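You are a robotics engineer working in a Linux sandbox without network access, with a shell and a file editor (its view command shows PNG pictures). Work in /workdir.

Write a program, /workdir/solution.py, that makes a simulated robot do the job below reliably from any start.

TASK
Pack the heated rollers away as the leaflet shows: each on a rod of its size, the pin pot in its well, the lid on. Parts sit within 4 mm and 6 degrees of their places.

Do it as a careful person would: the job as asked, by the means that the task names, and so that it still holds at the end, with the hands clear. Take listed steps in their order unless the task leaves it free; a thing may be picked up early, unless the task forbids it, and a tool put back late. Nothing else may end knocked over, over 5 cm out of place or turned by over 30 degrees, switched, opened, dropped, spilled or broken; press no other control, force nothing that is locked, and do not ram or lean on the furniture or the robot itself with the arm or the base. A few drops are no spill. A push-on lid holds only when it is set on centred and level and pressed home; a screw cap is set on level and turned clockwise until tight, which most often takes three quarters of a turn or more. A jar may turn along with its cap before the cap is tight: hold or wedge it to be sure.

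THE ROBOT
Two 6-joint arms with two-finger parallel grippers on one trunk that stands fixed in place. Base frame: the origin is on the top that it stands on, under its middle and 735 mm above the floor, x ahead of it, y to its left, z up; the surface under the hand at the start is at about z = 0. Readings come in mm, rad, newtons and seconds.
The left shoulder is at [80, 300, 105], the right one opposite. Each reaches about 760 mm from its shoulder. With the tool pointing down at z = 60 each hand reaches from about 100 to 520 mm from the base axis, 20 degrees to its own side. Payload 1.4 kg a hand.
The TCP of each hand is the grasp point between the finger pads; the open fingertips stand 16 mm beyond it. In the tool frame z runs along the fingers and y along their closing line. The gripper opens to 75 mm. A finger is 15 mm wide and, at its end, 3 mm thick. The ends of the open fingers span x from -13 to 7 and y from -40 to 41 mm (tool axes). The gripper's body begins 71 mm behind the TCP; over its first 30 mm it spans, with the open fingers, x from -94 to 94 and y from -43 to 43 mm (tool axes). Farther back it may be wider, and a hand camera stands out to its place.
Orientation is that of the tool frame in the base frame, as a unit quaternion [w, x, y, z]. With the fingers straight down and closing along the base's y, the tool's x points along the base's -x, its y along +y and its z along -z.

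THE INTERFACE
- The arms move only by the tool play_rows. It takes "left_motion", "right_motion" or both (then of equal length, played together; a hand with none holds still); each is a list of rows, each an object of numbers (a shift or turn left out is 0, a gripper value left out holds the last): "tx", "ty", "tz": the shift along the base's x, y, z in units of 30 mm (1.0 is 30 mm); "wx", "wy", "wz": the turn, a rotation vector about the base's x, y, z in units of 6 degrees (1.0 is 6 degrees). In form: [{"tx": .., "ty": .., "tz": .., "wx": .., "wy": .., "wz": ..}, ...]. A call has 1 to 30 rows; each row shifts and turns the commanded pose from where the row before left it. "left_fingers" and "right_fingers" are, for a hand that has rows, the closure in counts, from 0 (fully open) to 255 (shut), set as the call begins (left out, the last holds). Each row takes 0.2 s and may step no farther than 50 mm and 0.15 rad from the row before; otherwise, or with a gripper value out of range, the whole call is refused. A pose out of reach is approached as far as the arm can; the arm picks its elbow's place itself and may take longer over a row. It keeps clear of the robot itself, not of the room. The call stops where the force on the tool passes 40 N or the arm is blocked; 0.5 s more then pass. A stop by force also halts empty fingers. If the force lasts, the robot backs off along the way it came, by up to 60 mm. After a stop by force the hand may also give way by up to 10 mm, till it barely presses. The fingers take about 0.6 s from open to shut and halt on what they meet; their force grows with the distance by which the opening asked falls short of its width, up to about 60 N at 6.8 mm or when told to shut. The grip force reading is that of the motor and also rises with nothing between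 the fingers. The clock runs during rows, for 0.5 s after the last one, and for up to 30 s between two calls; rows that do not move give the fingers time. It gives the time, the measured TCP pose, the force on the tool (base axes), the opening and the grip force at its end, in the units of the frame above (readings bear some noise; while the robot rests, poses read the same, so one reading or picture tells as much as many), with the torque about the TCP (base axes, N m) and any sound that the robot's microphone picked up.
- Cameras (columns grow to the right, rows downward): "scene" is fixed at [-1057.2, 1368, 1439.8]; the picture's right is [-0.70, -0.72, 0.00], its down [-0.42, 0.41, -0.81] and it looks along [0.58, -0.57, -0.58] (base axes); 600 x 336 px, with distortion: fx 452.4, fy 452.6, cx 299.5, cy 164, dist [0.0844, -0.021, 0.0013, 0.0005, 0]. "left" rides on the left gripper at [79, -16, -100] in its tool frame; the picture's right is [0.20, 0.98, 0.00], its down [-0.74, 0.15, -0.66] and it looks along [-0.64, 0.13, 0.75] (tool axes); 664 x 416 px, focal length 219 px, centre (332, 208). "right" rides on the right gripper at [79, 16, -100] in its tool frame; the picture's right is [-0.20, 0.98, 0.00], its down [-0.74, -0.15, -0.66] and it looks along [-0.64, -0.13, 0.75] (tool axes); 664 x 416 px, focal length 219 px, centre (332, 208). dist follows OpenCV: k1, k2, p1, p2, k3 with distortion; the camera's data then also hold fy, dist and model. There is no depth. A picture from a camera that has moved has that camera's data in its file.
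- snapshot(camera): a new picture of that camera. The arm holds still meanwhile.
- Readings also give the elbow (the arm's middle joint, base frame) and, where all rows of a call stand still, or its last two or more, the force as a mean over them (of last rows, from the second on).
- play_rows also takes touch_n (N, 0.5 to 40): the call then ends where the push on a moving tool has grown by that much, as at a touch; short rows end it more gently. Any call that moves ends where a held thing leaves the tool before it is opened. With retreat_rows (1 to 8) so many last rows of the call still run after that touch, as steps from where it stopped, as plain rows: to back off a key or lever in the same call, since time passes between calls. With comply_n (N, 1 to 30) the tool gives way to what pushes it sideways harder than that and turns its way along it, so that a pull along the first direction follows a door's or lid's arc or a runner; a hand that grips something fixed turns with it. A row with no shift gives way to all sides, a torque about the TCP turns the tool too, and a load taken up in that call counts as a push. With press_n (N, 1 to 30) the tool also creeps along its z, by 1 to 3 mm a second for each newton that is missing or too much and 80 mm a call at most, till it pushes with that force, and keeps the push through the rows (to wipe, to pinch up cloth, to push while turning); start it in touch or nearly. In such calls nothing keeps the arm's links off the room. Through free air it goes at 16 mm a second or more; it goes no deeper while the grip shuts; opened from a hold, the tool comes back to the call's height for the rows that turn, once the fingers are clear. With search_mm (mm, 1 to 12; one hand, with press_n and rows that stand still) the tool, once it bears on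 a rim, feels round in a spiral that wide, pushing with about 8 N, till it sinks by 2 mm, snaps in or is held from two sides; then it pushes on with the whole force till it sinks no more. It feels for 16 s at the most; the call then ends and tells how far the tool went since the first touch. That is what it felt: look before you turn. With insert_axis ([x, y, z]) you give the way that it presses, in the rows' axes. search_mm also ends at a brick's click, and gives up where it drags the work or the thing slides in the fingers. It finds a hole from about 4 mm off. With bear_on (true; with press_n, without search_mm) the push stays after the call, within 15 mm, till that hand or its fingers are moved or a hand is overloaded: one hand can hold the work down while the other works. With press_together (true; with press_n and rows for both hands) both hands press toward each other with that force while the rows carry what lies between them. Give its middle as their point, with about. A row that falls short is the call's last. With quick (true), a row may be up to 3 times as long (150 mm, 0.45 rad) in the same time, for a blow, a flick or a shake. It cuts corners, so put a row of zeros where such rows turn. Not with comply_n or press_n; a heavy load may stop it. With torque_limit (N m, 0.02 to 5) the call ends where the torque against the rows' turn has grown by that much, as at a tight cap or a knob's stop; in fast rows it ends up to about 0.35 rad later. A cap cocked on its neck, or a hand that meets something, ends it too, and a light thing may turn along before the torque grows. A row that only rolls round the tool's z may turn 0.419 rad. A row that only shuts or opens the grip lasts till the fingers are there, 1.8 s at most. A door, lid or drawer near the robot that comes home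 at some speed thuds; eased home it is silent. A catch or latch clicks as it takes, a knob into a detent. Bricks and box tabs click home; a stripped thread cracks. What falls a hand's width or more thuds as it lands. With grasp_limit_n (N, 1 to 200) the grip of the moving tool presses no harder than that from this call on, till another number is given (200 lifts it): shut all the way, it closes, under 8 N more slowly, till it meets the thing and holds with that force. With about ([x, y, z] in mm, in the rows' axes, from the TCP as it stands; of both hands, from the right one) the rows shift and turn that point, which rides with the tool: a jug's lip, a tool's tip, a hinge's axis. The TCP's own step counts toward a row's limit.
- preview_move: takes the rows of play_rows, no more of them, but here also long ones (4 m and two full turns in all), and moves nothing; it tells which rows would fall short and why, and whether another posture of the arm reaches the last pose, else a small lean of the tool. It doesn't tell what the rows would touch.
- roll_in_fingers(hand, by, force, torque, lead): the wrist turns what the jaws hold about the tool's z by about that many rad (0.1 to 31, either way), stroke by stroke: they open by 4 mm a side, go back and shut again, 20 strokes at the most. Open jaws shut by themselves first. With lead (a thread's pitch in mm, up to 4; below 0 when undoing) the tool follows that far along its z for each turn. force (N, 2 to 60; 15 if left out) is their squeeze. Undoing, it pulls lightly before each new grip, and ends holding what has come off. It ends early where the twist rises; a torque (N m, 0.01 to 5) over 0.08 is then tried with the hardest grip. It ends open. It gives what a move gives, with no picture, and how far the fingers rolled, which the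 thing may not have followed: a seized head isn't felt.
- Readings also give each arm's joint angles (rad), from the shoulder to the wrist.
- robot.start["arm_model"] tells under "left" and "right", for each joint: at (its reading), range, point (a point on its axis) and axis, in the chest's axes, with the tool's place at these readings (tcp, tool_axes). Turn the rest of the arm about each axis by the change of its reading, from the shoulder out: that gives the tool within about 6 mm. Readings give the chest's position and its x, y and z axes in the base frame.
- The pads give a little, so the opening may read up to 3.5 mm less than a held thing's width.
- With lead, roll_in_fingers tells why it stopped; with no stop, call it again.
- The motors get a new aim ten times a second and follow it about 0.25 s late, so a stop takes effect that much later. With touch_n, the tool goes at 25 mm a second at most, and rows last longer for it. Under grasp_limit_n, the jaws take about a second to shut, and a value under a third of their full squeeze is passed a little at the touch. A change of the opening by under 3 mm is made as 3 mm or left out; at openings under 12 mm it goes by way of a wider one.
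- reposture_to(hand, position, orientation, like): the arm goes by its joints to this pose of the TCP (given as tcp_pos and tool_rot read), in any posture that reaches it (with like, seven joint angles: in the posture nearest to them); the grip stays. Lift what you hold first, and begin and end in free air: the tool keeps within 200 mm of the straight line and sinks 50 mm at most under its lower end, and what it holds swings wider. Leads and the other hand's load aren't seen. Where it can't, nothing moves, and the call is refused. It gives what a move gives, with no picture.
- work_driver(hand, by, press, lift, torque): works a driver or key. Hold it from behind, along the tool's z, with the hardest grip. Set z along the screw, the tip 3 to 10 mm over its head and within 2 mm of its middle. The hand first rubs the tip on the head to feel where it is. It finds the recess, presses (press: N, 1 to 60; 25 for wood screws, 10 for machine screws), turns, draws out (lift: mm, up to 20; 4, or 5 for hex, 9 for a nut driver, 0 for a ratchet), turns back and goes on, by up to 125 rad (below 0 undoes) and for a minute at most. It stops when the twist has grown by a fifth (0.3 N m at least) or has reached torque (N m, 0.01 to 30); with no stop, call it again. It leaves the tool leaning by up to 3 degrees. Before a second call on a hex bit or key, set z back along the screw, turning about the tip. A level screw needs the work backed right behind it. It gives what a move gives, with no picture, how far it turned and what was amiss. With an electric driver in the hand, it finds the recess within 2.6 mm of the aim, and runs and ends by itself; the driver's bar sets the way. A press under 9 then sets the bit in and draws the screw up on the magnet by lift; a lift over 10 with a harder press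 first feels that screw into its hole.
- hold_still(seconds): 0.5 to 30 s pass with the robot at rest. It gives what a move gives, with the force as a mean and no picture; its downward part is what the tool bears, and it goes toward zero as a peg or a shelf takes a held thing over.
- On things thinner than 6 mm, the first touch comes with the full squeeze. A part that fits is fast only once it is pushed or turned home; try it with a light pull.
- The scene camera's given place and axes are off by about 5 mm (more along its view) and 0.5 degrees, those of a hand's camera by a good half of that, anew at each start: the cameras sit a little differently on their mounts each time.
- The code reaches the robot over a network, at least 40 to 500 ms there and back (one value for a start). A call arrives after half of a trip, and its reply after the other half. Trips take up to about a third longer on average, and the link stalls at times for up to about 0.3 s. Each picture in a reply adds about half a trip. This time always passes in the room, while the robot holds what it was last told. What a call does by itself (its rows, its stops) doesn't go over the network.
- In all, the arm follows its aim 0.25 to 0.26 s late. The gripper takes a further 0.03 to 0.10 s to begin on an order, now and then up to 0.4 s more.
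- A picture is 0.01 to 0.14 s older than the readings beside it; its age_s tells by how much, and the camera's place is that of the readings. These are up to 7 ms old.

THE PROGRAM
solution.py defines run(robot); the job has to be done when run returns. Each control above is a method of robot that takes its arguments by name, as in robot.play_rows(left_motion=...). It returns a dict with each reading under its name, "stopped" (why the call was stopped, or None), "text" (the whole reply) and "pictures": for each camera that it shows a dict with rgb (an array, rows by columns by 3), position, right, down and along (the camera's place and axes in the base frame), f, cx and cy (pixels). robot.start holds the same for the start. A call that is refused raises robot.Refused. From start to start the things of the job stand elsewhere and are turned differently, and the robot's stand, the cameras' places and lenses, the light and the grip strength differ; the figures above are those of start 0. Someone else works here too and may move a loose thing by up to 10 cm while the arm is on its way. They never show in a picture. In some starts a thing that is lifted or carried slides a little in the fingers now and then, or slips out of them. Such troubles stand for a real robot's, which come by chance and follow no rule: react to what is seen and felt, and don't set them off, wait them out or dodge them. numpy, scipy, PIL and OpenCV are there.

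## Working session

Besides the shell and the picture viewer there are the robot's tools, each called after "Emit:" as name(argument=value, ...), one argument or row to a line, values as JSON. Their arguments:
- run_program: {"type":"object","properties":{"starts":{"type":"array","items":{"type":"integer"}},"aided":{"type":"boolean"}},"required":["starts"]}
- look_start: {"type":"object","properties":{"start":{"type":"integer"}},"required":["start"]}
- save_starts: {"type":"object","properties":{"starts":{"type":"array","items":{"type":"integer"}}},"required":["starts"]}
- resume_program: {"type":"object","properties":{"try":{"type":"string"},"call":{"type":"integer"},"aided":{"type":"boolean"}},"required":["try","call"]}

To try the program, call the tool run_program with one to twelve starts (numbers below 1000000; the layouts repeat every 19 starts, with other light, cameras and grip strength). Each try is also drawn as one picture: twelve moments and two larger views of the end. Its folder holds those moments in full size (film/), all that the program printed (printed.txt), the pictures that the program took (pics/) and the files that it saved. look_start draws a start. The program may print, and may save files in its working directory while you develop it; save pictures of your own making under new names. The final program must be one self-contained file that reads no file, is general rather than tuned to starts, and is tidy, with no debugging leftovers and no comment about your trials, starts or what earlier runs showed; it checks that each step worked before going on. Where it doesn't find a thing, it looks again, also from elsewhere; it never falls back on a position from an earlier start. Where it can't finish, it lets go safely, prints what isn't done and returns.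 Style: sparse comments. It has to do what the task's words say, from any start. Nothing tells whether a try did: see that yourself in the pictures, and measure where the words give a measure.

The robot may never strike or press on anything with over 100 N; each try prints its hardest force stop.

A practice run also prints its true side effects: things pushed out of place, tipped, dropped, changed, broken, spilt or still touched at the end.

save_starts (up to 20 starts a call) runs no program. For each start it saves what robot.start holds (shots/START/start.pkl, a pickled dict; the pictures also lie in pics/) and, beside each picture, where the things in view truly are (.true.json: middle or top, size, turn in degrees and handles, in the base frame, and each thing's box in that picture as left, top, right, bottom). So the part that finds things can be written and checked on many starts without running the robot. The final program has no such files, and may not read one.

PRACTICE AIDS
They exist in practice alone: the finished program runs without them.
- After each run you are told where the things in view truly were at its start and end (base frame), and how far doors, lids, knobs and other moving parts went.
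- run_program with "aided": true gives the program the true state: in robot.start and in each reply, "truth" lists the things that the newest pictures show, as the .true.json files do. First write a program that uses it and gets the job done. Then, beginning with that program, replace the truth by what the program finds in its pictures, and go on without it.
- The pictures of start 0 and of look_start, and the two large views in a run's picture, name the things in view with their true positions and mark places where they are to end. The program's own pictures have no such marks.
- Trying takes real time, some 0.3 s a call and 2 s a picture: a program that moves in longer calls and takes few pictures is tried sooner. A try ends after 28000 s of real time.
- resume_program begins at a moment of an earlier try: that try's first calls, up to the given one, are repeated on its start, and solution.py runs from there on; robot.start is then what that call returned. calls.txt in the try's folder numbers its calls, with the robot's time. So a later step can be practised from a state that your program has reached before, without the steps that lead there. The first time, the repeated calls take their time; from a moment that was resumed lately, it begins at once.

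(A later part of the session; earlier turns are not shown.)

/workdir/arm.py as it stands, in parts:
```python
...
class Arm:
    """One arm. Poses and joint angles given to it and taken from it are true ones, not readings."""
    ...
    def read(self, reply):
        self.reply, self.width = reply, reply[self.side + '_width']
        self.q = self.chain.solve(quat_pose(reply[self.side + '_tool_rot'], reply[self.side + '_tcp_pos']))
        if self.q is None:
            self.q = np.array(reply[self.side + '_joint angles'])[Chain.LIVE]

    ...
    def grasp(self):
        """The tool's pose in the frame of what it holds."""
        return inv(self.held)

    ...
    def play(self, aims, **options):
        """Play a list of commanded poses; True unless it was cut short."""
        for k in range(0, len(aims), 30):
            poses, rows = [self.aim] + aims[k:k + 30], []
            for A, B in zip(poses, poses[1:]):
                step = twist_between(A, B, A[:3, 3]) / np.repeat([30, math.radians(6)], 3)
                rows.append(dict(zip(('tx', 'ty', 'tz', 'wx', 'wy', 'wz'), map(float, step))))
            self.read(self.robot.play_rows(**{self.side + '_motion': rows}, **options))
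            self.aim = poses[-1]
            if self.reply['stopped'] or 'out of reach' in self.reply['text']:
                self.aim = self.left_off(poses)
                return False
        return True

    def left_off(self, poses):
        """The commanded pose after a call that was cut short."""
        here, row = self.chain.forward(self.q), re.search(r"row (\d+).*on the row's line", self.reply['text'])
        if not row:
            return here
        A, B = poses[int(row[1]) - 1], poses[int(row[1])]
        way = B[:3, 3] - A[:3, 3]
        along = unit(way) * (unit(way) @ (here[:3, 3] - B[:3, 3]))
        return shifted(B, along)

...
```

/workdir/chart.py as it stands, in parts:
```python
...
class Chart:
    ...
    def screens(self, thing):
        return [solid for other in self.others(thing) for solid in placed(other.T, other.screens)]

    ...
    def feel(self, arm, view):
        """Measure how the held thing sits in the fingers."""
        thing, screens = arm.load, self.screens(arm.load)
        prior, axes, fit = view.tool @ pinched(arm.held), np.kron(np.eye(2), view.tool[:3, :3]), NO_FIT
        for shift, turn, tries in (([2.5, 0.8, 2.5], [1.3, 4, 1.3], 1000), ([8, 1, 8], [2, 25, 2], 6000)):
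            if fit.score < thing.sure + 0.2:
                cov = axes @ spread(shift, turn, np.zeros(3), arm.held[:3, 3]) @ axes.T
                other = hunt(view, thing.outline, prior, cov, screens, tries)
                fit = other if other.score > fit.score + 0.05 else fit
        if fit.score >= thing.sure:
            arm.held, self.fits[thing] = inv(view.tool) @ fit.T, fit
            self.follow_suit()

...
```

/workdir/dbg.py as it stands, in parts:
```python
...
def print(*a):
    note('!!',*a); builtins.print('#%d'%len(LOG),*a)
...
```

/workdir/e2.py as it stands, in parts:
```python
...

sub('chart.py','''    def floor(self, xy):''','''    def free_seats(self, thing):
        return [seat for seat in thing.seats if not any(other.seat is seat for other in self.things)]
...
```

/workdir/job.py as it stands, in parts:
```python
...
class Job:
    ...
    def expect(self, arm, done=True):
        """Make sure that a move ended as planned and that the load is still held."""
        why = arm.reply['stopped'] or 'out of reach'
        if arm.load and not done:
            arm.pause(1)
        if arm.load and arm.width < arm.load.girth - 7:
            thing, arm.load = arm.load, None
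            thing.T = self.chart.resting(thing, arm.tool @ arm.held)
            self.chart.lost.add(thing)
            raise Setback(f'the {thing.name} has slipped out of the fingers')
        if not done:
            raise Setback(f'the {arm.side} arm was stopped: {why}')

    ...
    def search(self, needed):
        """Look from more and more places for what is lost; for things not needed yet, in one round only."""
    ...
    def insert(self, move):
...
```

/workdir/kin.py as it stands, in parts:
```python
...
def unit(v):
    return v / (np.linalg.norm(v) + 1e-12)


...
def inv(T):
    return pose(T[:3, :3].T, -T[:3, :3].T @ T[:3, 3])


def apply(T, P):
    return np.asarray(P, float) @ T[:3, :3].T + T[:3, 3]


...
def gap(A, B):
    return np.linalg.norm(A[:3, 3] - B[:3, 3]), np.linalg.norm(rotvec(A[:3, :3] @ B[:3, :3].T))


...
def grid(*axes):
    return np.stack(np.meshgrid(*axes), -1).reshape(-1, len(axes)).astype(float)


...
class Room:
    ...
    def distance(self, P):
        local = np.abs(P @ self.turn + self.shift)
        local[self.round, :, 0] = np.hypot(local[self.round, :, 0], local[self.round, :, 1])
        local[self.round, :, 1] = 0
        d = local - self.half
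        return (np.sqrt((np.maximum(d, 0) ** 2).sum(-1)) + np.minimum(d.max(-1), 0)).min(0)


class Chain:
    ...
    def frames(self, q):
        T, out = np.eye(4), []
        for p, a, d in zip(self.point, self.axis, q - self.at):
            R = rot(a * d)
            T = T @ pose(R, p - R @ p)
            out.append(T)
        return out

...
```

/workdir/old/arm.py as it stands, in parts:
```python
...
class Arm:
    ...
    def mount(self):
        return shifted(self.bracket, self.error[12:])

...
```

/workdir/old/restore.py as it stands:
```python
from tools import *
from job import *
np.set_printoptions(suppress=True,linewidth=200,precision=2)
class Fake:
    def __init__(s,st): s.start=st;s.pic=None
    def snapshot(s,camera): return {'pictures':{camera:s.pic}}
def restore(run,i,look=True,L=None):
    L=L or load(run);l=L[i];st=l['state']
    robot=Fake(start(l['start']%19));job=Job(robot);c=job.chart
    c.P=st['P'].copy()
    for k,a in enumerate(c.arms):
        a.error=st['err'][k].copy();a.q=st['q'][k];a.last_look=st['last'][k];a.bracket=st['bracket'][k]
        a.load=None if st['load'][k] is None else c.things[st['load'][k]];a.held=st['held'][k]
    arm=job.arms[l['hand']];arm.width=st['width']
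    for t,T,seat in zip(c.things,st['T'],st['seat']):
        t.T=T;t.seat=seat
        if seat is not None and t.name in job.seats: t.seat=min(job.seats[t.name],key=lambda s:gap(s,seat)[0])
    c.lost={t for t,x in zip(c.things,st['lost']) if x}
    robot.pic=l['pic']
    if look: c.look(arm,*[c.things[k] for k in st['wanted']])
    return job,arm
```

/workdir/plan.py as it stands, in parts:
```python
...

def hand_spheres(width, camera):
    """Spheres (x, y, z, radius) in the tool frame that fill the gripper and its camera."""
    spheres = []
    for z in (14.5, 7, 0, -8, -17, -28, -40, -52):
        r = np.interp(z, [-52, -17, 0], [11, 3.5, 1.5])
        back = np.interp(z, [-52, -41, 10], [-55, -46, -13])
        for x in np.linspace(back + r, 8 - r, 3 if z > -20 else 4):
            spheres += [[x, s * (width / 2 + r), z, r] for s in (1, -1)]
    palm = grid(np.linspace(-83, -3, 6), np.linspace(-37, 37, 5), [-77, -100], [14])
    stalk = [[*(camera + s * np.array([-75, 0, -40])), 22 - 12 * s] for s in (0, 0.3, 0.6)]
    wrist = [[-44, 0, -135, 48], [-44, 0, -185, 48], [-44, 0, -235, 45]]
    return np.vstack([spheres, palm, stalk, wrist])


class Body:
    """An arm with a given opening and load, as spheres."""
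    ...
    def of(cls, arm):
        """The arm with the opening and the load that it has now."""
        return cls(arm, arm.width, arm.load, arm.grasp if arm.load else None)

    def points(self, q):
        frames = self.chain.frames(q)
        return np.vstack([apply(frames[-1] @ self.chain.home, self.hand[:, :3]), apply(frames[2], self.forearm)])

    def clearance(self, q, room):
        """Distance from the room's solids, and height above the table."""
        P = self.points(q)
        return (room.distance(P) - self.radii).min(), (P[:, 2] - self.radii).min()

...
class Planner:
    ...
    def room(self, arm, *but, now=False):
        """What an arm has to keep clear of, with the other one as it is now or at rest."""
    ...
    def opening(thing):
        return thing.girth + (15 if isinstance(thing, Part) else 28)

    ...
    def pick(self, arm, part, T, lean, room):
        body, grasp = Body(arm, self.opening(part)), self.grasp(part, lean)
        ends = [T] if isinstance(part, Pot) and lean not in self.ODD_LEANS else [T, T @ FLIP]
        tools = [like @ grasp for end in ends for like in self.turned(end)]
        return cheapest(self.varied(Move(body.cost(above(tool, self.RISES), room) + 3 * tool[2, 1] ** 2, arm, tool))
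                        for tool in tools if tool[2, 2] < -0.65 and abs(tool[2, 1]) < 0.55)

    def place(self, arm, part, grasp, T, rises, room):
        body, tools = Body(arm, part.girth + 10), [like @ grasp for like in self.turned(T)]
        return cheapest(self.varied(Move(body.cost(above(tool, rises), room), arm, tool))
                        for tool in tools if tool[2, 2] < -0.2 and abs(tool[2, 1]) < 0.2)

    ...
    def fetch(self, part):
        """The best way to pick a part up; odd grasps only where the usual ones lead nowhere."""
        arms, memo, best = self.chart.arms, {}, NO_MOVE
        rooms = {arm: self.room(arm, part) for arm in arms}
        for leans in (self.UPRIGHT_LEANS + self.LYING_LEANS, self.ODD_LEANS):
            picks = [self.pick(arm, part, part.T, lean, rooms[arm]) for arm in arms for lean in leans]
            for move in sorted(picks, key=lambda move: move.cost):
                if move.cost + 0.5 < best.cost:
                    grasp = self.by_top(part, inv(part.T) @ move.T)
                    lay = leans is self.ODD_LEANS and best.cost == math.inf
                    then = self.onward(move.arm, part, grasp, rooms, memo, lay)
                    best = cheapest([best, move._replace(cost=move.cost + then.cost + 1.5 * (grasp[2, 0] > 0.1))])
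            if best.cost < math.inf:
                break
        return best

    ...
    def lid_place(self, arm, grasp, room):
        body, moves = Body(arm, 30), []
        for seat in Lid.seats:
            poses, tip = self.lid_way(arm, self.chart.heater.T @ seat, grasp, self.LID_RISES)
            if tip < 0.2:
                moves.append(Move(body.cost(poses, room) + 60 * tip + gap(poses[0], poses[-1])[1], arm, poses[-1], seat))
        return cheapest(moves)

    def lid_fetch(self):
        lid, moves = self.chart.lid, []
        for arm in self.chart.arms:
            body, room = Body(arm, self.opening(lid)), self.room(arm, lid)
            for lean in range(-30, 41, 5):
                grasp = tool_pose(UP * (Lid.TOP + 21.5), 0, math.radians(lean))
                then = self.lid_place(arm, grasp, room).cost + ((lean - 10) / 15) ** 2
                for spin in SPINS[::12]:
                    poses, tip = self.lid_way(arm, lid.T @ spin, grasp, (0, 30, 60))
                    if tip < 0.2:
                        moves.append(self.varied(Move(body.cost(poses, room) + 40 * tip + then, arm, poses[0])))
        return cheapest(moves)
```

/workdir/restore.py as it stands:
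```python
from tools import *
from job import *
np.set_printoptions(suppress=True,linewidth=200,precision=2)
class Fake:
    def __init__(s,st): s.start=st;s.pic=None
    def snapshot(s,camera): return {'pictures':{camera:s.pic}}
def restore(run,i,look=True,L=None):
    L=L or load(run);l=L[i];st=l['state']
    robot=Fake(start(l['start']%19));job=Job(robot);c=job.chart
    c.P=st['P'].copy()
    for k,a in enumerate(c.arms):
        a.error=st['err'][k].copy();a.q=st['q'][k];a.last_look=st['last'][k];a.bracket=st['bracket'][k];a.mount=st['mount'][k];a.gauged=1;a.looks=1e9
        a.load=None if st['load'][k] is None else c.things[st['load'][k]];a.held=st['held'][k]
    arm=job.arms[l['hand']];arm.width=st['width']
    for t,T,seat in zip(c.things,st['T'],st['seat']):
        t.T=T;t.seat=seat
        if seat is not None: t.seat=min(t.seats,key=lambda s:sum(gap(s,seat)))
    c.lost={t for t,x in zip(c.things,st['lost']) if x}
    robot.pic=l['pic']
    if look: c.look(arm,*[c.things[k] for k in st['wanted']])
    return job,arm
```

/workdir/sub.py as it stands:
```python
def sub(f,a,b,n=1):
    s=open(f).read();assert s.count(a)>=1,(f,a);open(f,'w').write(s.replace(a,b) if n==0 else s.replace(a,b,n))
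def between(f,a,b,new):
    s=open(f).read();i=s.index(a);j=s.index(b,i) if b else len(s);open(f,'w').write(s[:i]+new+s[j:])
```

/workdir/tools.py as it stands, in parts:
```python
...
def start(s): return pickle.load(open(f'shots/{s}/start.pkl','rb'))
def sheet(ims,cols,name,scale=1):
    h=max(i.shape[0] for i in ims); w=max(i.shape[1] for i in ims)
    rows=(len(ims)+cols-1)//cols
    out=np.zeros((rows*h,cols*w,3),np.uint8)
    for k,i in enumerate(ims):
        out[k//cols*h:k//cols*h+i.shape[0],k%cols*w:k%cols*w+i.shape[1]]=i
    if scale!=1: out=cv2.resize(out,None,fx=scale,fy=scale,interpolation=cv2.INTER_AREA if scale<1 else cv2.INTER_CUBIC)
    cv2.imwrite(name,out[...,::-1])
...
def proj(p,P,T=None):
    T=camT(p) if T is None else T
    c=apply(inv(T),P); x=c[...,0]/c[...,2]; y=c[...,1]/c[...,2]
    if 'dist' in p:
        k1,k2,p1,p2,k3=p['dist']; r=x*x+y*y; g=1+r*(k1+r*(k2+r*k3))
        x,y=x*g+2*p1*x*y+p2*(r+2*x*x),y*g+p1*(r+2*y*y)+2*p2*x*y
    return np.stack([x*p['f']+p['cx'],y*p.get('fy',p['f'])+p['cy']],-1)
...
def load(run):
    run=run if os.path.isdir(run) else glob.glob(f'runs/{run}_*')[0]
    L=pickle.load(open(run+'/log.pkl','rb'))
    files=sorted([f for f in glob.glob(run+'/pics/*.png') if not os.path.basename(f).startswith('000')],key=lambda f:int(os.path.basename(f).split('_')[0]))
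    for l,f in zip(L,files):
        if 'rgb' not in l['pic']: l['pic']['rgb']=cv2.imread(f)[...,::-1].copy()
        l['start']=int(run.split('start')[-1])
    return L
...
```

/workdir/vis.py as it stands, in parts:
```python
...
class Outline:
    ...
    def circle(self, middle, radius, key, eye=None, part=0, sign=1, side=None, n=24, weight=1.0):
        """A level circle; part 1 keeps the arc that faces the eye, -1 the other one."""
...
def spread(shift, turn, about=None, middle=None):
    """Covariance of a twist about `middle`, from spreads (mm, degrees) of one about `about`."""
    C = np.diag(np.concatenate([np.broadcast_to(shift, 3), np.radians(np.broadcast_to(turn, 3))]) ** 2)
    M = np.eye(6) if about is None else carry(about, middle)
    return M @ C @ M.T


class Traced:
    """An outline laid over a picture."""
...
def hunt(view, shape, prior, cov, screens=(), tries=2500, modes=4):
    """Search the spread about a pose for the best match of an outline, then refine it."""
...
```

```bash
cd /workdir && grep -n "leant" runs/*/log.txt | cut -c1-400; grep -n "^#5[5-9]\|^#6[0-4]" -A4 runs/015_start9/log.txt | cut -c1-260 | head -70; cat tools.py
```

```text
runs/015_start9/log.txt:206:    r reach<pick 7 err [3.4 4.6 1.3] F [-1.2 -0.4  7. ] w 41.0 0.0 t 299.7 the right forearm leant on something, up to 16 N
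runs/015_start9/log.txt:207:    r reach<pick 3 err [10.3  7.5  0.1] F [-0.4 -2.3  5.1] w 41.0 0.0 t 301.0 the right forearm leant on something, up to 19 N
runs/015_start9/log.txt:208:    r reach<pick 3 err [ 8.5 10.8 -1.8] F [-1.  -1.6  5.5] w 41.0 0.1 t 302.2 the right forearm leant on something, up to 20 N
runs/015_start9/log.txt:209:    r grip<pick 8 err [ 8.8 10.4 -1.2] F [0.5 0.3 8. ] w 24.8 20.8 t 305.4 the right forearm leant on something, up to 20 N
runs/015_start9/log.txt:210:    r withdraw<pick 5 err [ 1.4  1.4 -3.9] F [ 0.6  0.2 -1.9] w 24.8 21.1 t 307.1 the right forearm leant on something, up to 20 N
191:#55 centre r  hea 0.84/168 [251.9  12.1   2.3] tru[252.   5.  48.] sma 0.81/61 [278.3 -19.9 133.5] tru[276. -28. 131.] inhand [ 6.5 -0.3 15.6] [-22.1  -0.3] 
192-      away [ 0.4  0.  55.9] tilt 0.1
193-    r insert 8 err [ 3.  -2.4 -0.5] F [1.9 2.5 1.6] w 24.8 26.3 t 280.6
194:#56 insert r  hea 0.86/167 [252.2  12.1   2.3] tru[252.   5.  48.] sma 0.81/61 [278.9 -19.6 120.9] tru[276. -28. 119.] inhand [ 6.6 -0.3 15.5] [-22.   -0.3] 
195-      away [ 0.9  0.6 43.3] tilt 0.6
196-    r lower<insert 13 err [ 3.1 -1.7  2.1] F [-0.1 -0.2  1.4] w 24.8 27.2 t 284.7
197-    r grip<release 3 err [ 2.4 -1.4  1.3] F [-0.6 -0.1  0.6] w 36.0 0.1 t 286.1
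198-    r withdraw<release 7 err [ 3.4 -0.1 -2.7] F [-0.8  0.3 -1.6] w 36.0 0.0 t 288.2
199:#57 confirm r  hea 0.84/197 [252.6  11.8   2.3] tru[252.   5.  48.] 
200-      seated small roller True ('0.75', array([ 0.5,  0.6, -0.4]), 0.3)
201-    r grip<pick 3 err [ 2.4 -1.2 -2. ] F [-0.4  0.6 -0.5] w 41.0 0.0 t 291.1
202-    r travel<pick 18 err [ 0.7  2.8 -1.4] F [0.7 0.3 0.7] w 41.0 0.0 t 295.5
203:#58 pick r  sma 0.77/85 [ 248.8 -203.2   17.9] tru[ 244. -209.   17.] 
204-    r reach<pick 3 err [ 2.  -0.8  1.5] F [ 0.1 -1.3  1.4] w 41.0 0.1 t 297.2
205:#59 pick r  sma 0.76/85 [ 248.7 -202.9   17.8] tru[ 244. -209.   17.] 
206-    r reach<pick 7 err [3.4 4.6 1.3] F [-1.2 -0.4  7. ] w 41.0 0.0 t 299.7 the right forearm leant on something, up to 16 N
207-    r reach<pick 3 err [10.3  7.5  0.1] F [-0.4 -2.3  5.1] w 41.0 0.0 t 301.0 the right forearm leant on something, up to 19 N
208-    r reach<pick 3 err [ 8.5 10.8 -1.8] F [-1.  -1.6  5.5] w 41.0 0.1 t 302.2 the right forearm leant on something, up to 20 N
209-    r grip<pick 8 err [ 8.8 10.4 -1.2] F [0.5 0.3 8. ] w 24.8 20.8 t 305.4 the right forearm leant on something, up to 20 N
--
211:#60 pick r  sma 0.73/65 [ 249.  -211.8   56.1] tru[ 244. -218.   55.] inhand [21.2 -0.9 24.5] [-64.6   0.9] 
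212-    r travel<set_down 28 err [-0.4 -0.4 -2.4] F [0.1 0.5 0.6] w 24.8 21.0 t 314.6
213:#61 set_down r  sma 0.72/64 [ 285.9 -201.5   71.8] tru[ 280. -207.   70.] inhand [20.9 -0.9 25.1] [-64.6   0.8] 
214-    r reach<set_down 5 err [-0.4  0.1 -2.7] F [-0.7  2.7  1.1] w 24.8 21.0 t 316.9
215-    r reach<set_down 2 err [ 1.1  0.7 -2.4] F [ 1.5 -1.4 -2.1] w 24.8 21.1 t 317.9
216:#62 set_down r  sma 0.71/63 [ 288.6 -200.9   50.7] tru[ 283. -207.   50.] inhand [21.  -0.9 25.3] [-65.2   0.8] LOST tra
217-    r lay_off<set_down 4 err [ 0.2  0.7 -2.7] F [-0.6 -0.4  0.7] w 24.8 21.2 t 320.1
218-    r lower<lay_off 7 err [ 3.1 -0.2  6.6] F [ 0.8  0.2 -2.3] w 24.5 21.0 t 321.9 stopped in row 6 (right hand): the force on the tool changed by as much as was asked; the commanded pose now lies on the row's line, as far along as the tool got
219-    r lower<lay_off 6 err [ 4.9 -2.7  9.2] F [ 0.6 -0.6 -1.3] w 24.5 20.6 t 323.3 stopped in row 4 (right hand): the force on the tool changed by as much as was asked; the commanded pose now lies on the row's line, as far along as the tool got
220-    r grip<release 3 err [ 0.8 -0.8 -1.1] F [-0.7 -0.8 -1.4] w 35.6 0.1 t 324.7
--
222:#63 lay_off r  sma 0.62/70 [ 292.9 -197.9   36.2] tru[ 289. -205.   35.] LOST tra
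223-    r grip<pick 3 err [ 0.8 -0.4 -1.3] F [0.  1.3 0.8] w 40.7 0.1 t 329.8
224-    r travel<pick 15 err [ 2.  -0.5 -1.8] F [-2.4  0.2 -2.6] w 40.7 0.0 t 333.5
225:#64 pick r  sma 0.74/85 [ 295.2 -198.    35.2] tru[ 289. -205.   35.] 
226-    r reach<pick 3 err [-1.  -1.8 -1.3] F [ 0.2 -0.9  1. ] w 40.7 0.1 t 335.6
227-    r reach<pick 2 err [-1.4 -1.1 -2.2] F [ 1.1  0.6 -0.3] w 40.7 0.1 t 336.6
228-#65 pick r  sma 0.76/88 [ 295.2 -198.    35.4] tru[ 289. -205.   35.] 
229-    r reach<pick 9 err [-0.7  0.7 -0.8] F [ 0.1 -0.7  1.3] w 40.7 0.1 t 339.8
import json,pickle,numpy as np,cv2
def truth(s):
    d={}
    return json.load(open(f'shots/{s}/pics/000_scene.true.json'))['things']
def start(s): return pickle.load(open(f'shots/{s}/start.pkl','rb'))
def sheet(ims,cols,name,scale=1):
    h=max(i.shape[0] for i in ims); w=max(i.shape[1] for i in ims)
    rows=(len(ims)+cols-1)//cols
    out=np.zeros((rows*h,cols*w,3),np.uint8)
    for k,i in enumerate(ims):
        out[k//cols*h:k//cols*h+i.shape[0],k%cols*w:k%cols*w+i.shape[1]]=i
    if scale!=1: out=cv2.resize(out,None,fx=scale,fy=scale,interpolation=cv2.INTER_AREA if scale<1 else cv2.INTER_CUBIC)
    cv2.imwrite(name,out[...,::-1])
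from kin import *
def camT(p):
    u,_,vt=np.linalg.svd(np.array([p['right'],p['down'],p['along']]).T)
    return pose(u@vt,p['position'])
def proj(p,P,T=None):
    T=camT(p) if T is None else T
    c=apply(inv(T),P); x=c[...,0]/c[...,2]; y=c[...,1]/c[...,2]
    if 'dist' in p:
        k1,k2,p1,p2,k3=p['dist']; r=x*x+y*y; g=1+r*(k1+r*(k2+r*k3))
        x,y=x*g+2*p1*x*y+p2*(r+2*x*x),y*g+p1*(r+2*y*y)+2*p2*x*y
    return np.stack([x*p['f']+p['cx'],y*p.get('fy',p['f'])+p['cy']],-1)
def ortho(p,T,z,w,h,s,camera=None):
    X,Y=np.meshgrid(np.arange(-w,w,1/s),np.arange(h,-h,-1/s))
    uv=proj(p,apply(T,np.stack([X,Y,0*X+z],-1)),camera).astype(np.float32)
    im=cv2.remap(p['rgb'],uv[...,0],uv[...,1],cv2.INTER_CUBIC)
    for x in range(-w//20*20,w,20):
        im[::4,int((x+w)*s)%im.shape[1]]=(255,255,0) if x else (255,0,0)
    for y in range(-h//20*20,h,20):
        im[int((h-y)*s)%im.shape[0],::4]=(255,255,0) if y else (255,0,0)
    return im
def zoom(im,x0,y0,x1,y1,s,grid=20):
    o=cv2.resize(np.ascontiguousarray(im[y0:y1,x0:x1]),None,fx=s,fy=s,interpolation=cv2.INTER_CUBIC)
    if grid:
        for x in range((x0//grid+1)*grid,x1,grid):
            o[::6,int((x-x0+.5)*s)]=(255,255,0); cv2.putText(o,str(x),(int((x-x0)*s),10),0,.35,(255,0,0),1)
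        for y in range((y0//grid+1)*grid,y1,grid):
            o[int((y-y0+.5)*s),::6]=(255,255,0); cv2.putText(o,str(y),(0,int((y-y0)*s)),0,.35,(255,0,0),1)
    return o
from vis import *
def nominal(hand):
    s=1 if hand=='right' else -1
    u,_,vt=np.linalg.svd(np.array([[-0.2035*s,0.979,0],[-0.739,-0.154*s,-0.656],[-0.642,-0.133*s,0.755]]).T)
    return pose(u@vt,[79,15.7*s,-100.3])
def mkview(l):
    M=nominal(l['hand']); return View(l['pic'],camT(l['pic'])@inv(M),M,l['width'])
def draw(view,fits,s=2,crop=None,flip=True,im=None):
    im=cv2.resize((view.rgb*255).astype(np.uint8),None,fx=s,fy=s,interpolation=cv2.INTER_CUBIC) if im is None else im
    pts=[]
    for f in fits:
        if f is None or f.T is None: continue
        m=f.traced.match()
        for uv,k in zip(f.traced.uv,m):
            cv2.circle(im,tuple(int(v) for v in (uv+.5)*s),1,(0,255,0) if k>.4 else (255,0,0),-1); pts.append(uv)
    if crop and pts:
        c=(np.min(pts,0)+np.max(pts,0))/2*s; w,h=crop
        x=int(np.clip(c[0]-w/2,0,im.shape[1]-w));y=int(np.clip(c[1]-h/2,0,im.shape[0]-h)); im=im[y:y+h,x:x+w]
    return np.ascontiguousarray(im[::-1,::-1]) if flip else im
import glob,os
def load(run):
    run=run if os.path.isdir(run) else glob.glob(f'runs/{run}_*')[0]
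    L=pickle.load(open(run+'/log.pkl','rb'))
    files=sorted([f for f in glob.glob(run+'/pics/*.png') if not os.path.basename(f).startswith('000')],key=lambda f:int(os.path.basename(f).split('_')[0]))
    for l,f in zip(L,files):
        if 'rgb' not in l['pic']: l['pic']['rgb']=cv2.imread(f)[...,::-1].copy()
        l['start']=int(run.split('start')[-1])
    return L
def true_pose(s,name,k=0):
    t=[t for t in truth(s%19) if t['name']==name][k]
    R=rot([0,0,np.radians(t['yaw'])])
    if t['tilt']>45: R=R@rot([np.pi/2,0,0])
    c=list(t['centre'])
    if 'hair' not in name: c[2]=0
    return pose(R,c)
```

```bash
cd /workdir && cat > /tmp/a.py <<'E'
from restore import *
job,arm=restore('runs/015_start9',59)
c=job.chart
for t in c.things: print(t.name, None if t.T is None else t.T[:3,3], t.seat is not None)
print(c.heater.T)
fr=arm.chain.frames(arm.joints)
print('q',np.degrees(arm.joints))
for k in range(6): print(k, apply(fr[k],arm.chain.point[k]), fr[k][:3,:3]@arm.chain.axis[k])
print('tool',arm.tool)
print('in tool frame');
for k in range(6): print(k, apply(inv(arm.tool),apply(fr[k],arm.chain.point[k])))
b=Body.of(arm);room=job.planner.room(arm,now=True);P=b.points(arm.joints);d=room.distance(P)-b.radii
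print(np.column_stack([P,d])[-8:])
print(arm.chain.point)
E
python /tmp/a.py 2>&1 || PYTHONPATH=. python /tmp/a.py; ls runs/015_start9 runs/015_start9/film
```

```text
heater [252.51  11.73   2.34] False
large roller [169.49 -15.27  78.06] True
large roller [172.35  46.67  77.9 ] True
medium roller [226.43 -17.9   77.82] True
medium roller [229.29  44.03  77.66] True
small roller [278.37 -20.3   77.6 ] True
small roller [ 248.67 -202.9    17.82] False
pin pot [ 353.91 -272.79   30.59] False
lid [355.12 393.28   1.9 ] False
tray [ 344.19 -240.95    0.  ] False
leaflet [609.04 -82.58   0.  ] False
[[  1.     0.05   0.   252.51]
 [ -0.05   1.     0.    11.73]
 [ -0.    -0.     1.     2.34]
 [  0.     0.     0.     1.  ]]
q [ 51.09  18.   109.68  74.63 106.32 -34.68]
0 [  60.  -300.1   64.1] [0. 0. 1.]
1 [  72.54 -284.52  105.  ] [-0.78  0.63 -0.  ]
2 [ 123.74 -221.07  356.16] [-0.78  0.63  0.  ]
3 [268.54 -41.63 253.78] [-0.78  0.63  0.  ]
4 [273.89 -35.07 170.35] [-0.58 -0.72  0.38]
5 [250.55 -79.78 153.99] [-0.01 -0.46 -0.89]
tool [[  -0.01   -1.     -0.01  248.58]
 [  -0.89    0.02   -0.46 -179.05]
 [   0.46    0.     -0.89   58.  ]
 [   0.      0.      0.      1.  ]]
in tool frame
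0 [113.07 186.4   52.18]
1 [117.87 174.23   8.57]
2 [ 176.36  124.72 -244.13]
3 [ -32.19  -17.09 -237.24]
4 [ -76.48  -22.5  -166.25]
5 [ -43.98    0.01 -130.91]
[[ 250.6   -77.88  157.61   20.92]
 [ 251.1   -54.88  202.     49.43]
 [ 251.61  -31.88  246.39   93.2 ]
 [ 123.74 -221.07  356.16  153.36]
 [ 159.94 -176.21  330.57  135.16]
 [ 196.14 -131.35  304.97  130.75]
 [ 232.34  -86.49  279.37  133.54]
 [ 268.54  -41.63  253.78  100.51]]
[[  60.  -300.1   64.1]
 [  80.  -300.   105. ]
 [ 191.  -299.6  344.6]
 [ 441.9 -298.7  371. ]
 [ 481.9 -298.6  297.3]
 [ 442.6 -298.5  261.7]]
runs/015_start9:
calls.txt
film
film.png
log.pkl
log.txt
pics
printed.txt
solution.py

runs/015_start9/film:
00_0s.png
01_26s.png
02_63s.png
03_93s.png
04_126s.png
05_160s.png
06_225s.png
07_281s.png
08_351s.png
09_440s.png
10_616s.png
11_690s.png
```

```bash
cd /workdir && cat > /tmp/b.py <<'E'
from tools import *
from arm import *
import cv2
ims=[]
for f in ['runs/015_start9/film/07_281s.png','runs/015_start9/film/08_351s.png']:
    im=cv2.imread(f);print(im.shape)
    ims.append(im[...,::-1])
sheet(ims,2,'v/a.png',1)
E
PYTHONPATH=. python /tmp/b.py
```

```text
Traceback (most recent call last):
  File "/tmp/b.py", line 1, in <module>
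    from tools import *
  File "/workdir/tools.py", line 1, in <module>
    import json,pickle,numpy as np,cv2
ModuleNotFoundError: No module named 'cv2'
```

View /workdir/v/a.png

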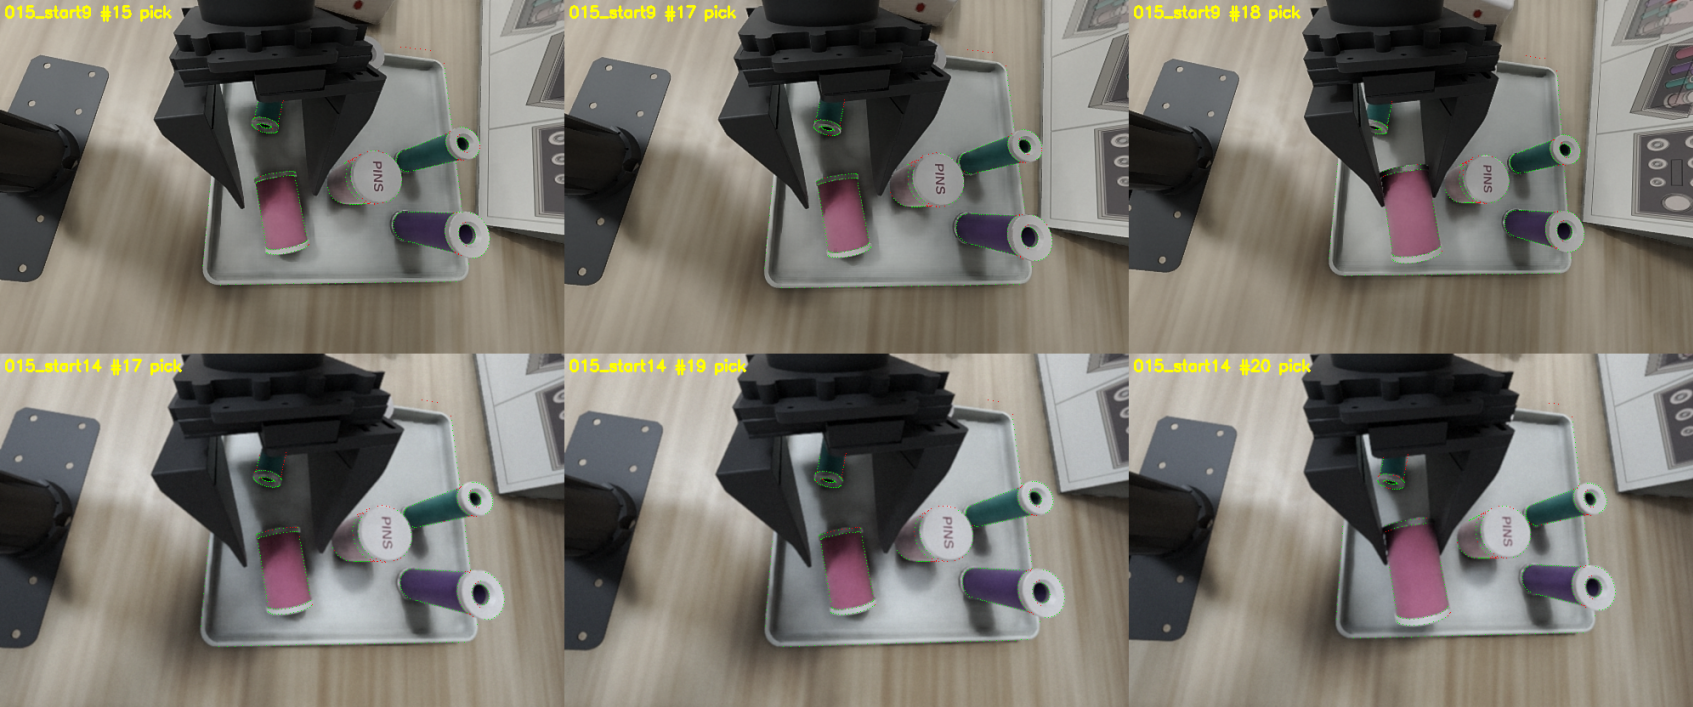

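```bash
cd /workdir && echo $PYTHONPATH; cp /tmp/b.py b_.py; python b_.py
```

```text
(400, 640, 3)
(400, 640, 3)
```

View /workdir/v/a.png

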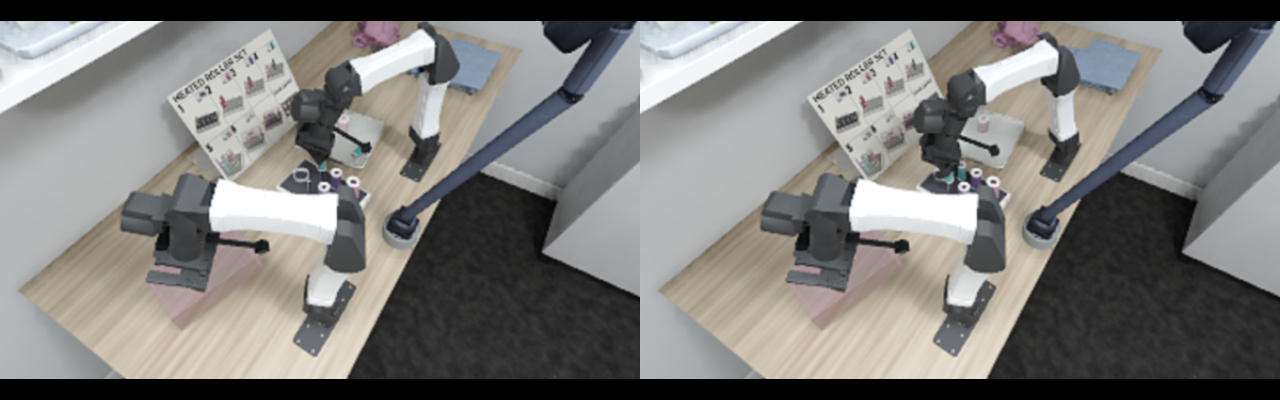

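```bash
cd /workdir && cat > b_.py <<'E'
from tools import *
from plan import *
class R: pass
ims=[]
for s in (0,9):
    r=R();r.start=start(s);p=r.start['pictures']['scene']
    S=6
    im=cv2.resize(p['rgb'],None,fx=S,fy=S,interpolation=cv2.INTER_CUBIC)
    im=(255*(im/255.)**0.55).astype(np.uint8)
    for side in('left',):
        a=Arm(r,side);fr=a.chain.frames(a.q)
        pts=[apply(fr[k],a.chain.point[k]) for k in range(6)]
        ax=fr[4][:3,:3]@a.chain.axis[4];print(ax,np.round(pts))
        uv=(proj(p,np.array(pts))*S).astype(int)
        for u in uv: cv2.circle(im,tuple(map(int,u)),4,(255,0,0),-1)
        for d in (-20,-40,-60,-80,20,40):
            u=(proj(p,pts[4]+ax*d)*S).astype(int);cv2.circle(im,tuple(map(int,u)),3,(0,255,0),-1)
        b=Body.of(a);P=b.points(a.q)
        for x,rad in list(zip(P,b.radii))[-8:]:
            u=proj(p,x)*S;dist=(x-p['position'])@np.array(p['along']);cv2.circle(im,tuple(map(int,u)),int(rad*p['f']/dist*S),(255,255,0),1)
        c=uv[4]
        ims.append(np.ascontiguousarray(im[c[1]-250:c[1]+300,c[0]-300:c[0]+450]))
sheet(ims,2,'v/a.png',1)
E
python b_.py
```

```text
[ 0.99996942 -0.00491107  0.00608628] [[ 60. 300.  64.]
 [ 80. 300. 105.]
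 [191. 299. 345.]
 [441. 298. 373.]
 [481. 298. 299.]
 [442. 298. 264.]]
[ 0.99997198 -0.00441431  0.00604634] [[ 60. 300.  64.]
 [ 80. 300. 105.]
 [190. 299. 345.]
 [442. 298. 354.]
 [482. 298. 281.]
 [443. 298. 245.]]
```

View /workdir/v/a.png

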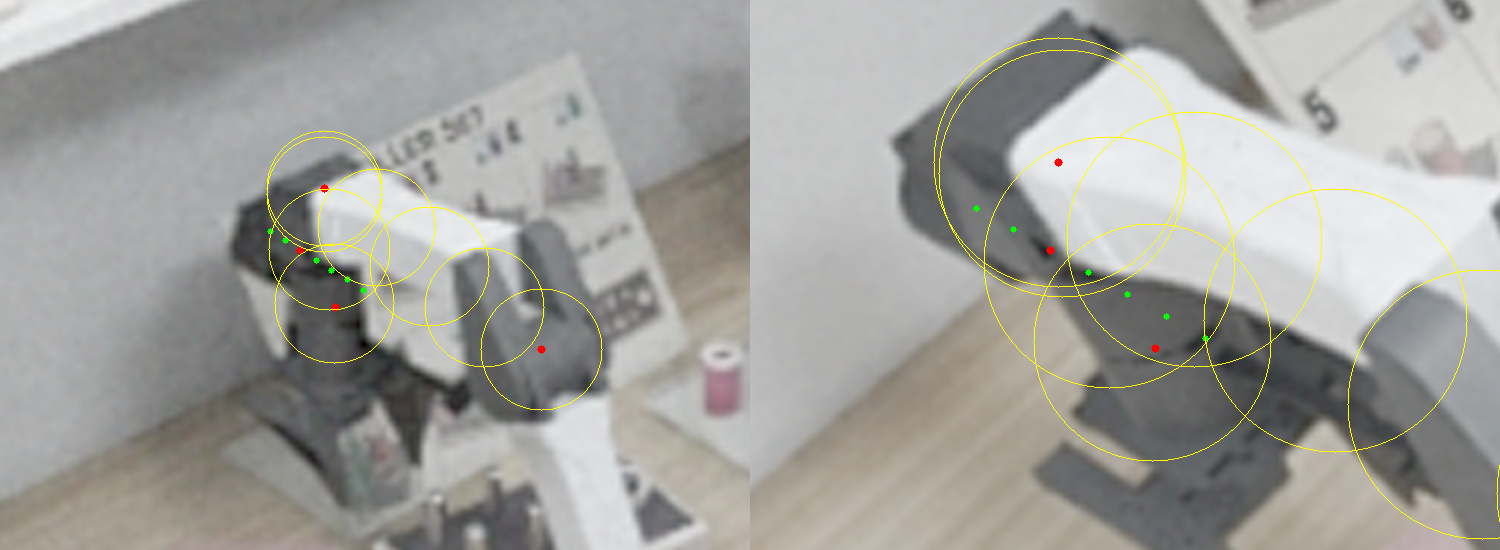

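```bash
cd /workdir && rm b_.py && cat > e_.py <<'E'
from sub import *
between('plan.py','def hand_spheres','    def clearance','''def hand_spheres(widths, camera):
    """Spheres (x, y, z, radius) in the tool frame that fill the gripper, at these openings, and its camera."""
    spheres = []
    for z in (14.5, 7, 0, -8, -17, -28, -40, -52):
        r = np.interp(z, [-52, -17, 0], [11, 3.5, 1.5])
        back = np.interp(z, [-71, 16], [-85, -12])
        for x in np.linspace(back + 1.3 * r, 8 - r, 3 if z > -5 else 4):
            spheres += [[x, s * (width / 2 + r), z, r] for s in (1, -1) for width in widths]
    palm = grid(np.linspace(-83, -3, 6), np.linspace(-37, 37, 5), [-77, -100], [14])
    stalk = [[*(camera + s * np.array([-75, 0, -40])), 22 - 12 * s] for s in (0, 0.3, 0.6)]
    return np.vstack([spheres, palm, stalk, [[-44, 0, -135, 48], [-44, 0, -175, 48]]])


class Body:
    """An arm with given openings and a load, as spheres."""

    def __init__(self, arm, widths, load=None, grasp=None):
        self.arm, self.chain = arm, arm.chain
        self.hand = hand_spheres(widths, arm.mount[:3, 3])
        if load:
            self.hand = np.vstack([self.hand, np.insert(apply(inv(grasp), load.skin), 3, 1.0, axis=1)])
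        elbow, pitch, yaw = self.chain.point[2:5]
        motor = unit(yaw - apply(self.chain.home, self.chain.wrist))
        self.forearm = elbow + np.outer(np.linspace(0, 1, 5), pitch - elbow)
        self.wrist = np.array([yaw + 12 * motor, yaw + 38 * motor, (pitch + yaw) / 2 + 38 * motor])
        self.radii = np.concatenate([self.hand[:, 3], np.full(8, 47.0)])

    @classmethod
    def of(cls, arm):
        """The arm with the opening and the load that it has now."""
        return cls(arm, [arm.width], arm.load, arm.grasp if arm.load else None)

    def points(self, q):
        frames = self.chain.frames(q)
        return np.vstack([apply(frames[-1] @ self.chain.home, self.hand[:, :3]),
                          apply(frames[2], self.forearm), apply(frames[3], self.wrist)])

''')
sub('plan.py',"Body(arm, self.opening(part)), self.grasp","Body(arm, [self.opening(part), part.girth]), self.grasp")
sub('plan.py',"Body(arm, part.girth + 10)","Body(arm, [part.girth + 10, part.girth])")
sub('plan.py',"Body(arm, 30)","Body(arm, [30])")
sub('plan.py',"Body(arm, self.opening(lid))","Body(arm, [self.opening(lid)])")
sub('plan.py',"1.5 * (grasp[2, 0] > 0.1)","3 * (grasp[2, 0] > 0.1)")
sub('chart.py',"fit = other if other.score > fit.score + 0.05 else fit","fit = other if other.score > fit.score + 0.1 else fit")
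sub('arm.py',"if self.reply['stopped'] or 'out of reach' in self.reply['text']:","if self.hindrance():")
sub('arm.py',"    def left_off(","""    def hindrance(self):
        \"\"\"What kept the last call from going as asked, or None.\"\"\"
        remark = re.search('.*(out of reach|leant on).*', self.reply['text'])
        return self.reply['stopped'] or remark and remark[0]

    def left_off(""")
sub('job.py',"why = arm.reply['stopped'] or 'out of reach'","why = arm.hindrance()")
E
python e_.py && (python t_plan.py 0 1 2 3 4 5 6 7 8 9 > /tmp/p1 2>&1 & python t_plan.py 10 11 12 13 14 15 16 17 18 > /tmp/p2 2>&1; wait; cat /tmp/p1 /tmp/p2)
```

```text
0 lar:l30/2.6 lar:r-33/8.9>(165,100)l22/1.8 med:r30/6.0>(165,50)l22/1.9 med:l22/2.1 sma:r30/3.1 sma:r43/10.5>(290,-125)l22/2.3 pin:r22/2.4 lid l5/6.0 27s
1 lar:l30/2.6 lar:r-33/9.1>(190,25)l22/1.9 med:r30/2.5 med:l22/2.1 sma:r22/2.4 sma:r-33/8.8>(290,-125)l22/2.3 pin:r30/2.5 lid l20/2.5 22s
2 lar:l22/2.3 lar:r-33/9.3>(140,50)l22/1.9 med:r37/3.8 med:l22/2.0 sma:r30/2.8 sma:r43/10.0>(290,-75)l22/2.1 pin:l30/2.5 lid l20/2.4 23s
3 lar:r22/2.0 lar:r-28/9.5>(415,100)l22/2.0 med:r22/2.2 med:l22/2.1 sma:r30/2.9 sma:r43/10.9>(290,-100)l22/2.2 pin:l30/2.7 lid l10/4.6 18s
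4 lar:r22/2.3 lar:r-33/9.2>(140,-50)l22/2.0 med:r22/2.2 med:l22/2.2 sma:r22/2.2 sma:r43/10.1>(290,-125)r22/2.3 pin:r22/1.9 lid l25/3.1 18s
5 lar:r30/2.5 lar:r-33/8.8>(240,25)l22/1.8 med:r37/3.8 med:l22/2.1 sma:l37/4.3 sma:r43/10.4>(290,-125)l22/2.3 pin:l37/3.6 lid l15/4.6 24s
6 lar:r22/2.2 lar:r-33/8.7>(265,-50)l22/2.0 med:r22/2.2 med:r30/2.8 sma:r22/2.3 sma:r-33/7.7>(265,-50)l22/2.1 pin:r30/2.5 lid l20/3.2 22s
7 lar:r30/2.5 lar:r-33/8.9>(190,0)l22/1.8 med:r22/2.2 med:r30/2.5 sma:r22/2.2 sma:r-33/8.0>(190,0)l22/2.2 pin:r22/1.9 lid l15/5.6 19s
8 lar:r22/2.1 lar:r-33/9.6>(140,-25)l22/2.1 med:r22/2.2 med:r22/2.3 sma:r22/2.2 sma:r-33/7.9>(290,-225)r22/2.2 pin:r22/1.9 lid l15/5.2 13s
9 lar:r22/2.0 lar:r-33/9.4>(440,-50)r22/1.9 med:r22/2.1 med:r22/2.0 sma:r22/2.1 sma:r-33/7.8>(290,-200)r22/2.1 pin:r22/1.9 lid l20/4.4 12s
10 lar:l22/2.2 lar:r-33/8.7>(240,25)l22/1.8 med:r30/3.1 med:l22/2.0 sma:r30/2.6 sma:l43/10.3>(290,24)l22/2.2 pin:r30/2.5 lid l20/3.0 23s
11 lar:r22/2.0 lar:r-33/8.8>(415,-50)r22/1.9 med:r22/2.0 med:r22/2.0 sma:r22/2.1 sma:r-33/7.9>(340,-75)r22/2.1 pin:r22/2.0 lid l10/4.2 12s
12 lar:r30/2.5 lar:r-33/8.9>(240,-25)l22/2.0 med:r22/2.2 med:l30/2.5 sma:r22/2.2 sma:r-33/8.2>(240,-25)l22/2.1 pin:r22/2.2 lid l25/3.0 20s
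13 lar:r22/2.0 lar:r-33/9.3>(165,-100)r22/1.9 med:r22/2.1 med:r22/2.0 sma:r22/2.2 sma:r-33/8.1>(290,-275)r22/2.3 pin:r30/2.7 lid l20/5.2 13s
14 lar:r22/2.0 lar:r-33/8.8>(290,-75)l22/1.9 med:r22/2.1 med:r22/2.2 sma:r22/2.1 sma:r-33/7.7>(265,-75)l22/2.1 pin:r22/2.1 lid l20/3.2 17s
15 lar:l30/2.6 lar:r-33/8.9>(140,75)l22/1.8 med:r30/3.4 med:l22/2.1 sma:r22/2.5 sma:r43/10.3>(290,-100)l22/2.2 pin:r22/2.0 lid l20/5.5 23s
16 lar:l22/2.1 lar:r-28/9.4>(265,125)l22/1.9 med:l30/3.1 med:l22/1.9 sma:l22/2.6 sma:l43/10.1>(290,125)l22/2.1 pin:l22/2.1 lid l20/4.4 27s
17 lar:r22/2.0 lar:r-33/9.1>(415,50)l22/1.9 med:r22/2.1 med:r22/2.1 sma:r22/2.1 sma:r-33/7.9>(290,-225)r22/2.1 pin:r22/1.9 lid l20/4.7 13s
18 lar:r22/2.1 lar:r-33/8.6>(215,25)l22/2.0 med:r22/2.3 med:l30/2.5 sma:r30/2.8 sma:r-33/8.2>(215,25)l22/2.1 pin:r37/4.4 lid l15/5.3 24s
```

```bash
cd /workdir && cat > e_.py <<'E'
from restore import *
for run in ('015_start9','015_start12','015_start14','015_start10','015_start11','015_start13','014_start7'):
    L=load('runs/'+run)
    txt=open('runs/'+run+'/log.txt').read()
    idx=[i for i,l in enumerate(L) if l['tag']=='confirm' and all(s is not None for s in l['state']['seat'][1:8]) and l['state']['seat'][8] is None][:2]
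    for i in idx:
        job,arm=restore('runs/'+run,i,L=L);c=job.chart
        out=[]
        for p in c.parts:
            sc=c.screens(p);sh=Traced(c.view,p.outline,p.T,sc).share
            f=hunt(c.view,p.outline,p.T,spread([2,2,7],[3,3,2]),sc)
            out.append('%.2f:%.2f/%d%s'%(sh,f.score,f.mass,'' if f.T is not None and gap(f.T,p.T)[0]<4 else '!'))
        print(run,i,*out)
E
python e_.py
```

```text
015_start9 79 0.00:0.00/0! 0.00:0.00/0! 0.00:0.00/0! 0.58:0.70/47 0.81:0.75/69 1.00:0.72/84 0.78:0.64/53
015_start9 80 0.86:0.71/70 0.10:0.00/0! 1.00:0.79/92 0.95:0.75/78 1.00:0.62/70 0.97:0.74/83 0.78:0.66/55
015_start12 82 0.00:0.00/0! 0.52:0.79/48 0.83:0.66/64 0.38:0.84/37 0.85:0.69/69 0.70:0.75/61 0.78:0.55/45
015_start12 83 0.76:0.69/61 0.70:0.73/60 0.89:0.78/79 0.90:0.81/83 1.00:0.75/85 1.00:0.72/82 0.00:0.00/0!
015_start14 90 0.00:0.00/0! 0.00:0.00/0! 0.00:0.00/0! 0.84:0.67/66 0.91:0.64/69 0.70:0.68/54 0.79:0.60/48
015_start14 91 0.11:0.94/11 0.00:0.00/0! 1.00:0.84/94 0.93:0.79/83 0.84:0.77/76 0.91:0.76/83 0.71:0.72/54
015_start10 83 0.53:0.67/45 0.76:0.73/65 0.46:0.65/31 0.80:0.77/70 1.00:0.79/93 0.53:0.75/46 0.79:0.69/55
015_start10 84 0.80:0.78/74 0.83:0.80/78 0.89:0.80/82 1.00:0.83/95 1.00:0.82/94 1.00:0.78/89 0.12:0.99/11
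015_start11 84 0.00:0.00/0! 0.00:0.00/0! 0.00:0.00/0! 0.05:0.00/0! 1.00:0.68/79 0.72:0.81/65 0.79:0.67/55
015_start11 85 0.66:0.81/60 0.91:0.75/80 0.90:0.85/88 0.96:0.84/90 1.00:0.80/92 1.00:0.73/86 0.78:0.70/58
015_start13 75 0.00:0.00/0! 0.00:0.00/0! 0.38:0.79/34 0.00:0.00/0! 0.62:0.85/59 1.00:0.72/84 0.74:0.61/47
015_start13 76 0.09:0.00/0! 0.33:0.74/28 1.00:0.73/84 1.00:0.86/96 0.81:0.78/74 0.92:0.69/73 0.74:0.70/54
014_start7 92 0.78:0.84/77 0.35:0.87/36 0.82:0.79/75 0.23:0.89/22 1.00:0.78/91 0.77:0.75/67 0.78:0.64/53
014_start7 93 0.32:0.75/27 0.91:0.75/78 0.86:0.76/71 0.96:0.84/93 1.00:0.77/88 1.00:0.69/81 0.78:0.55/45
```

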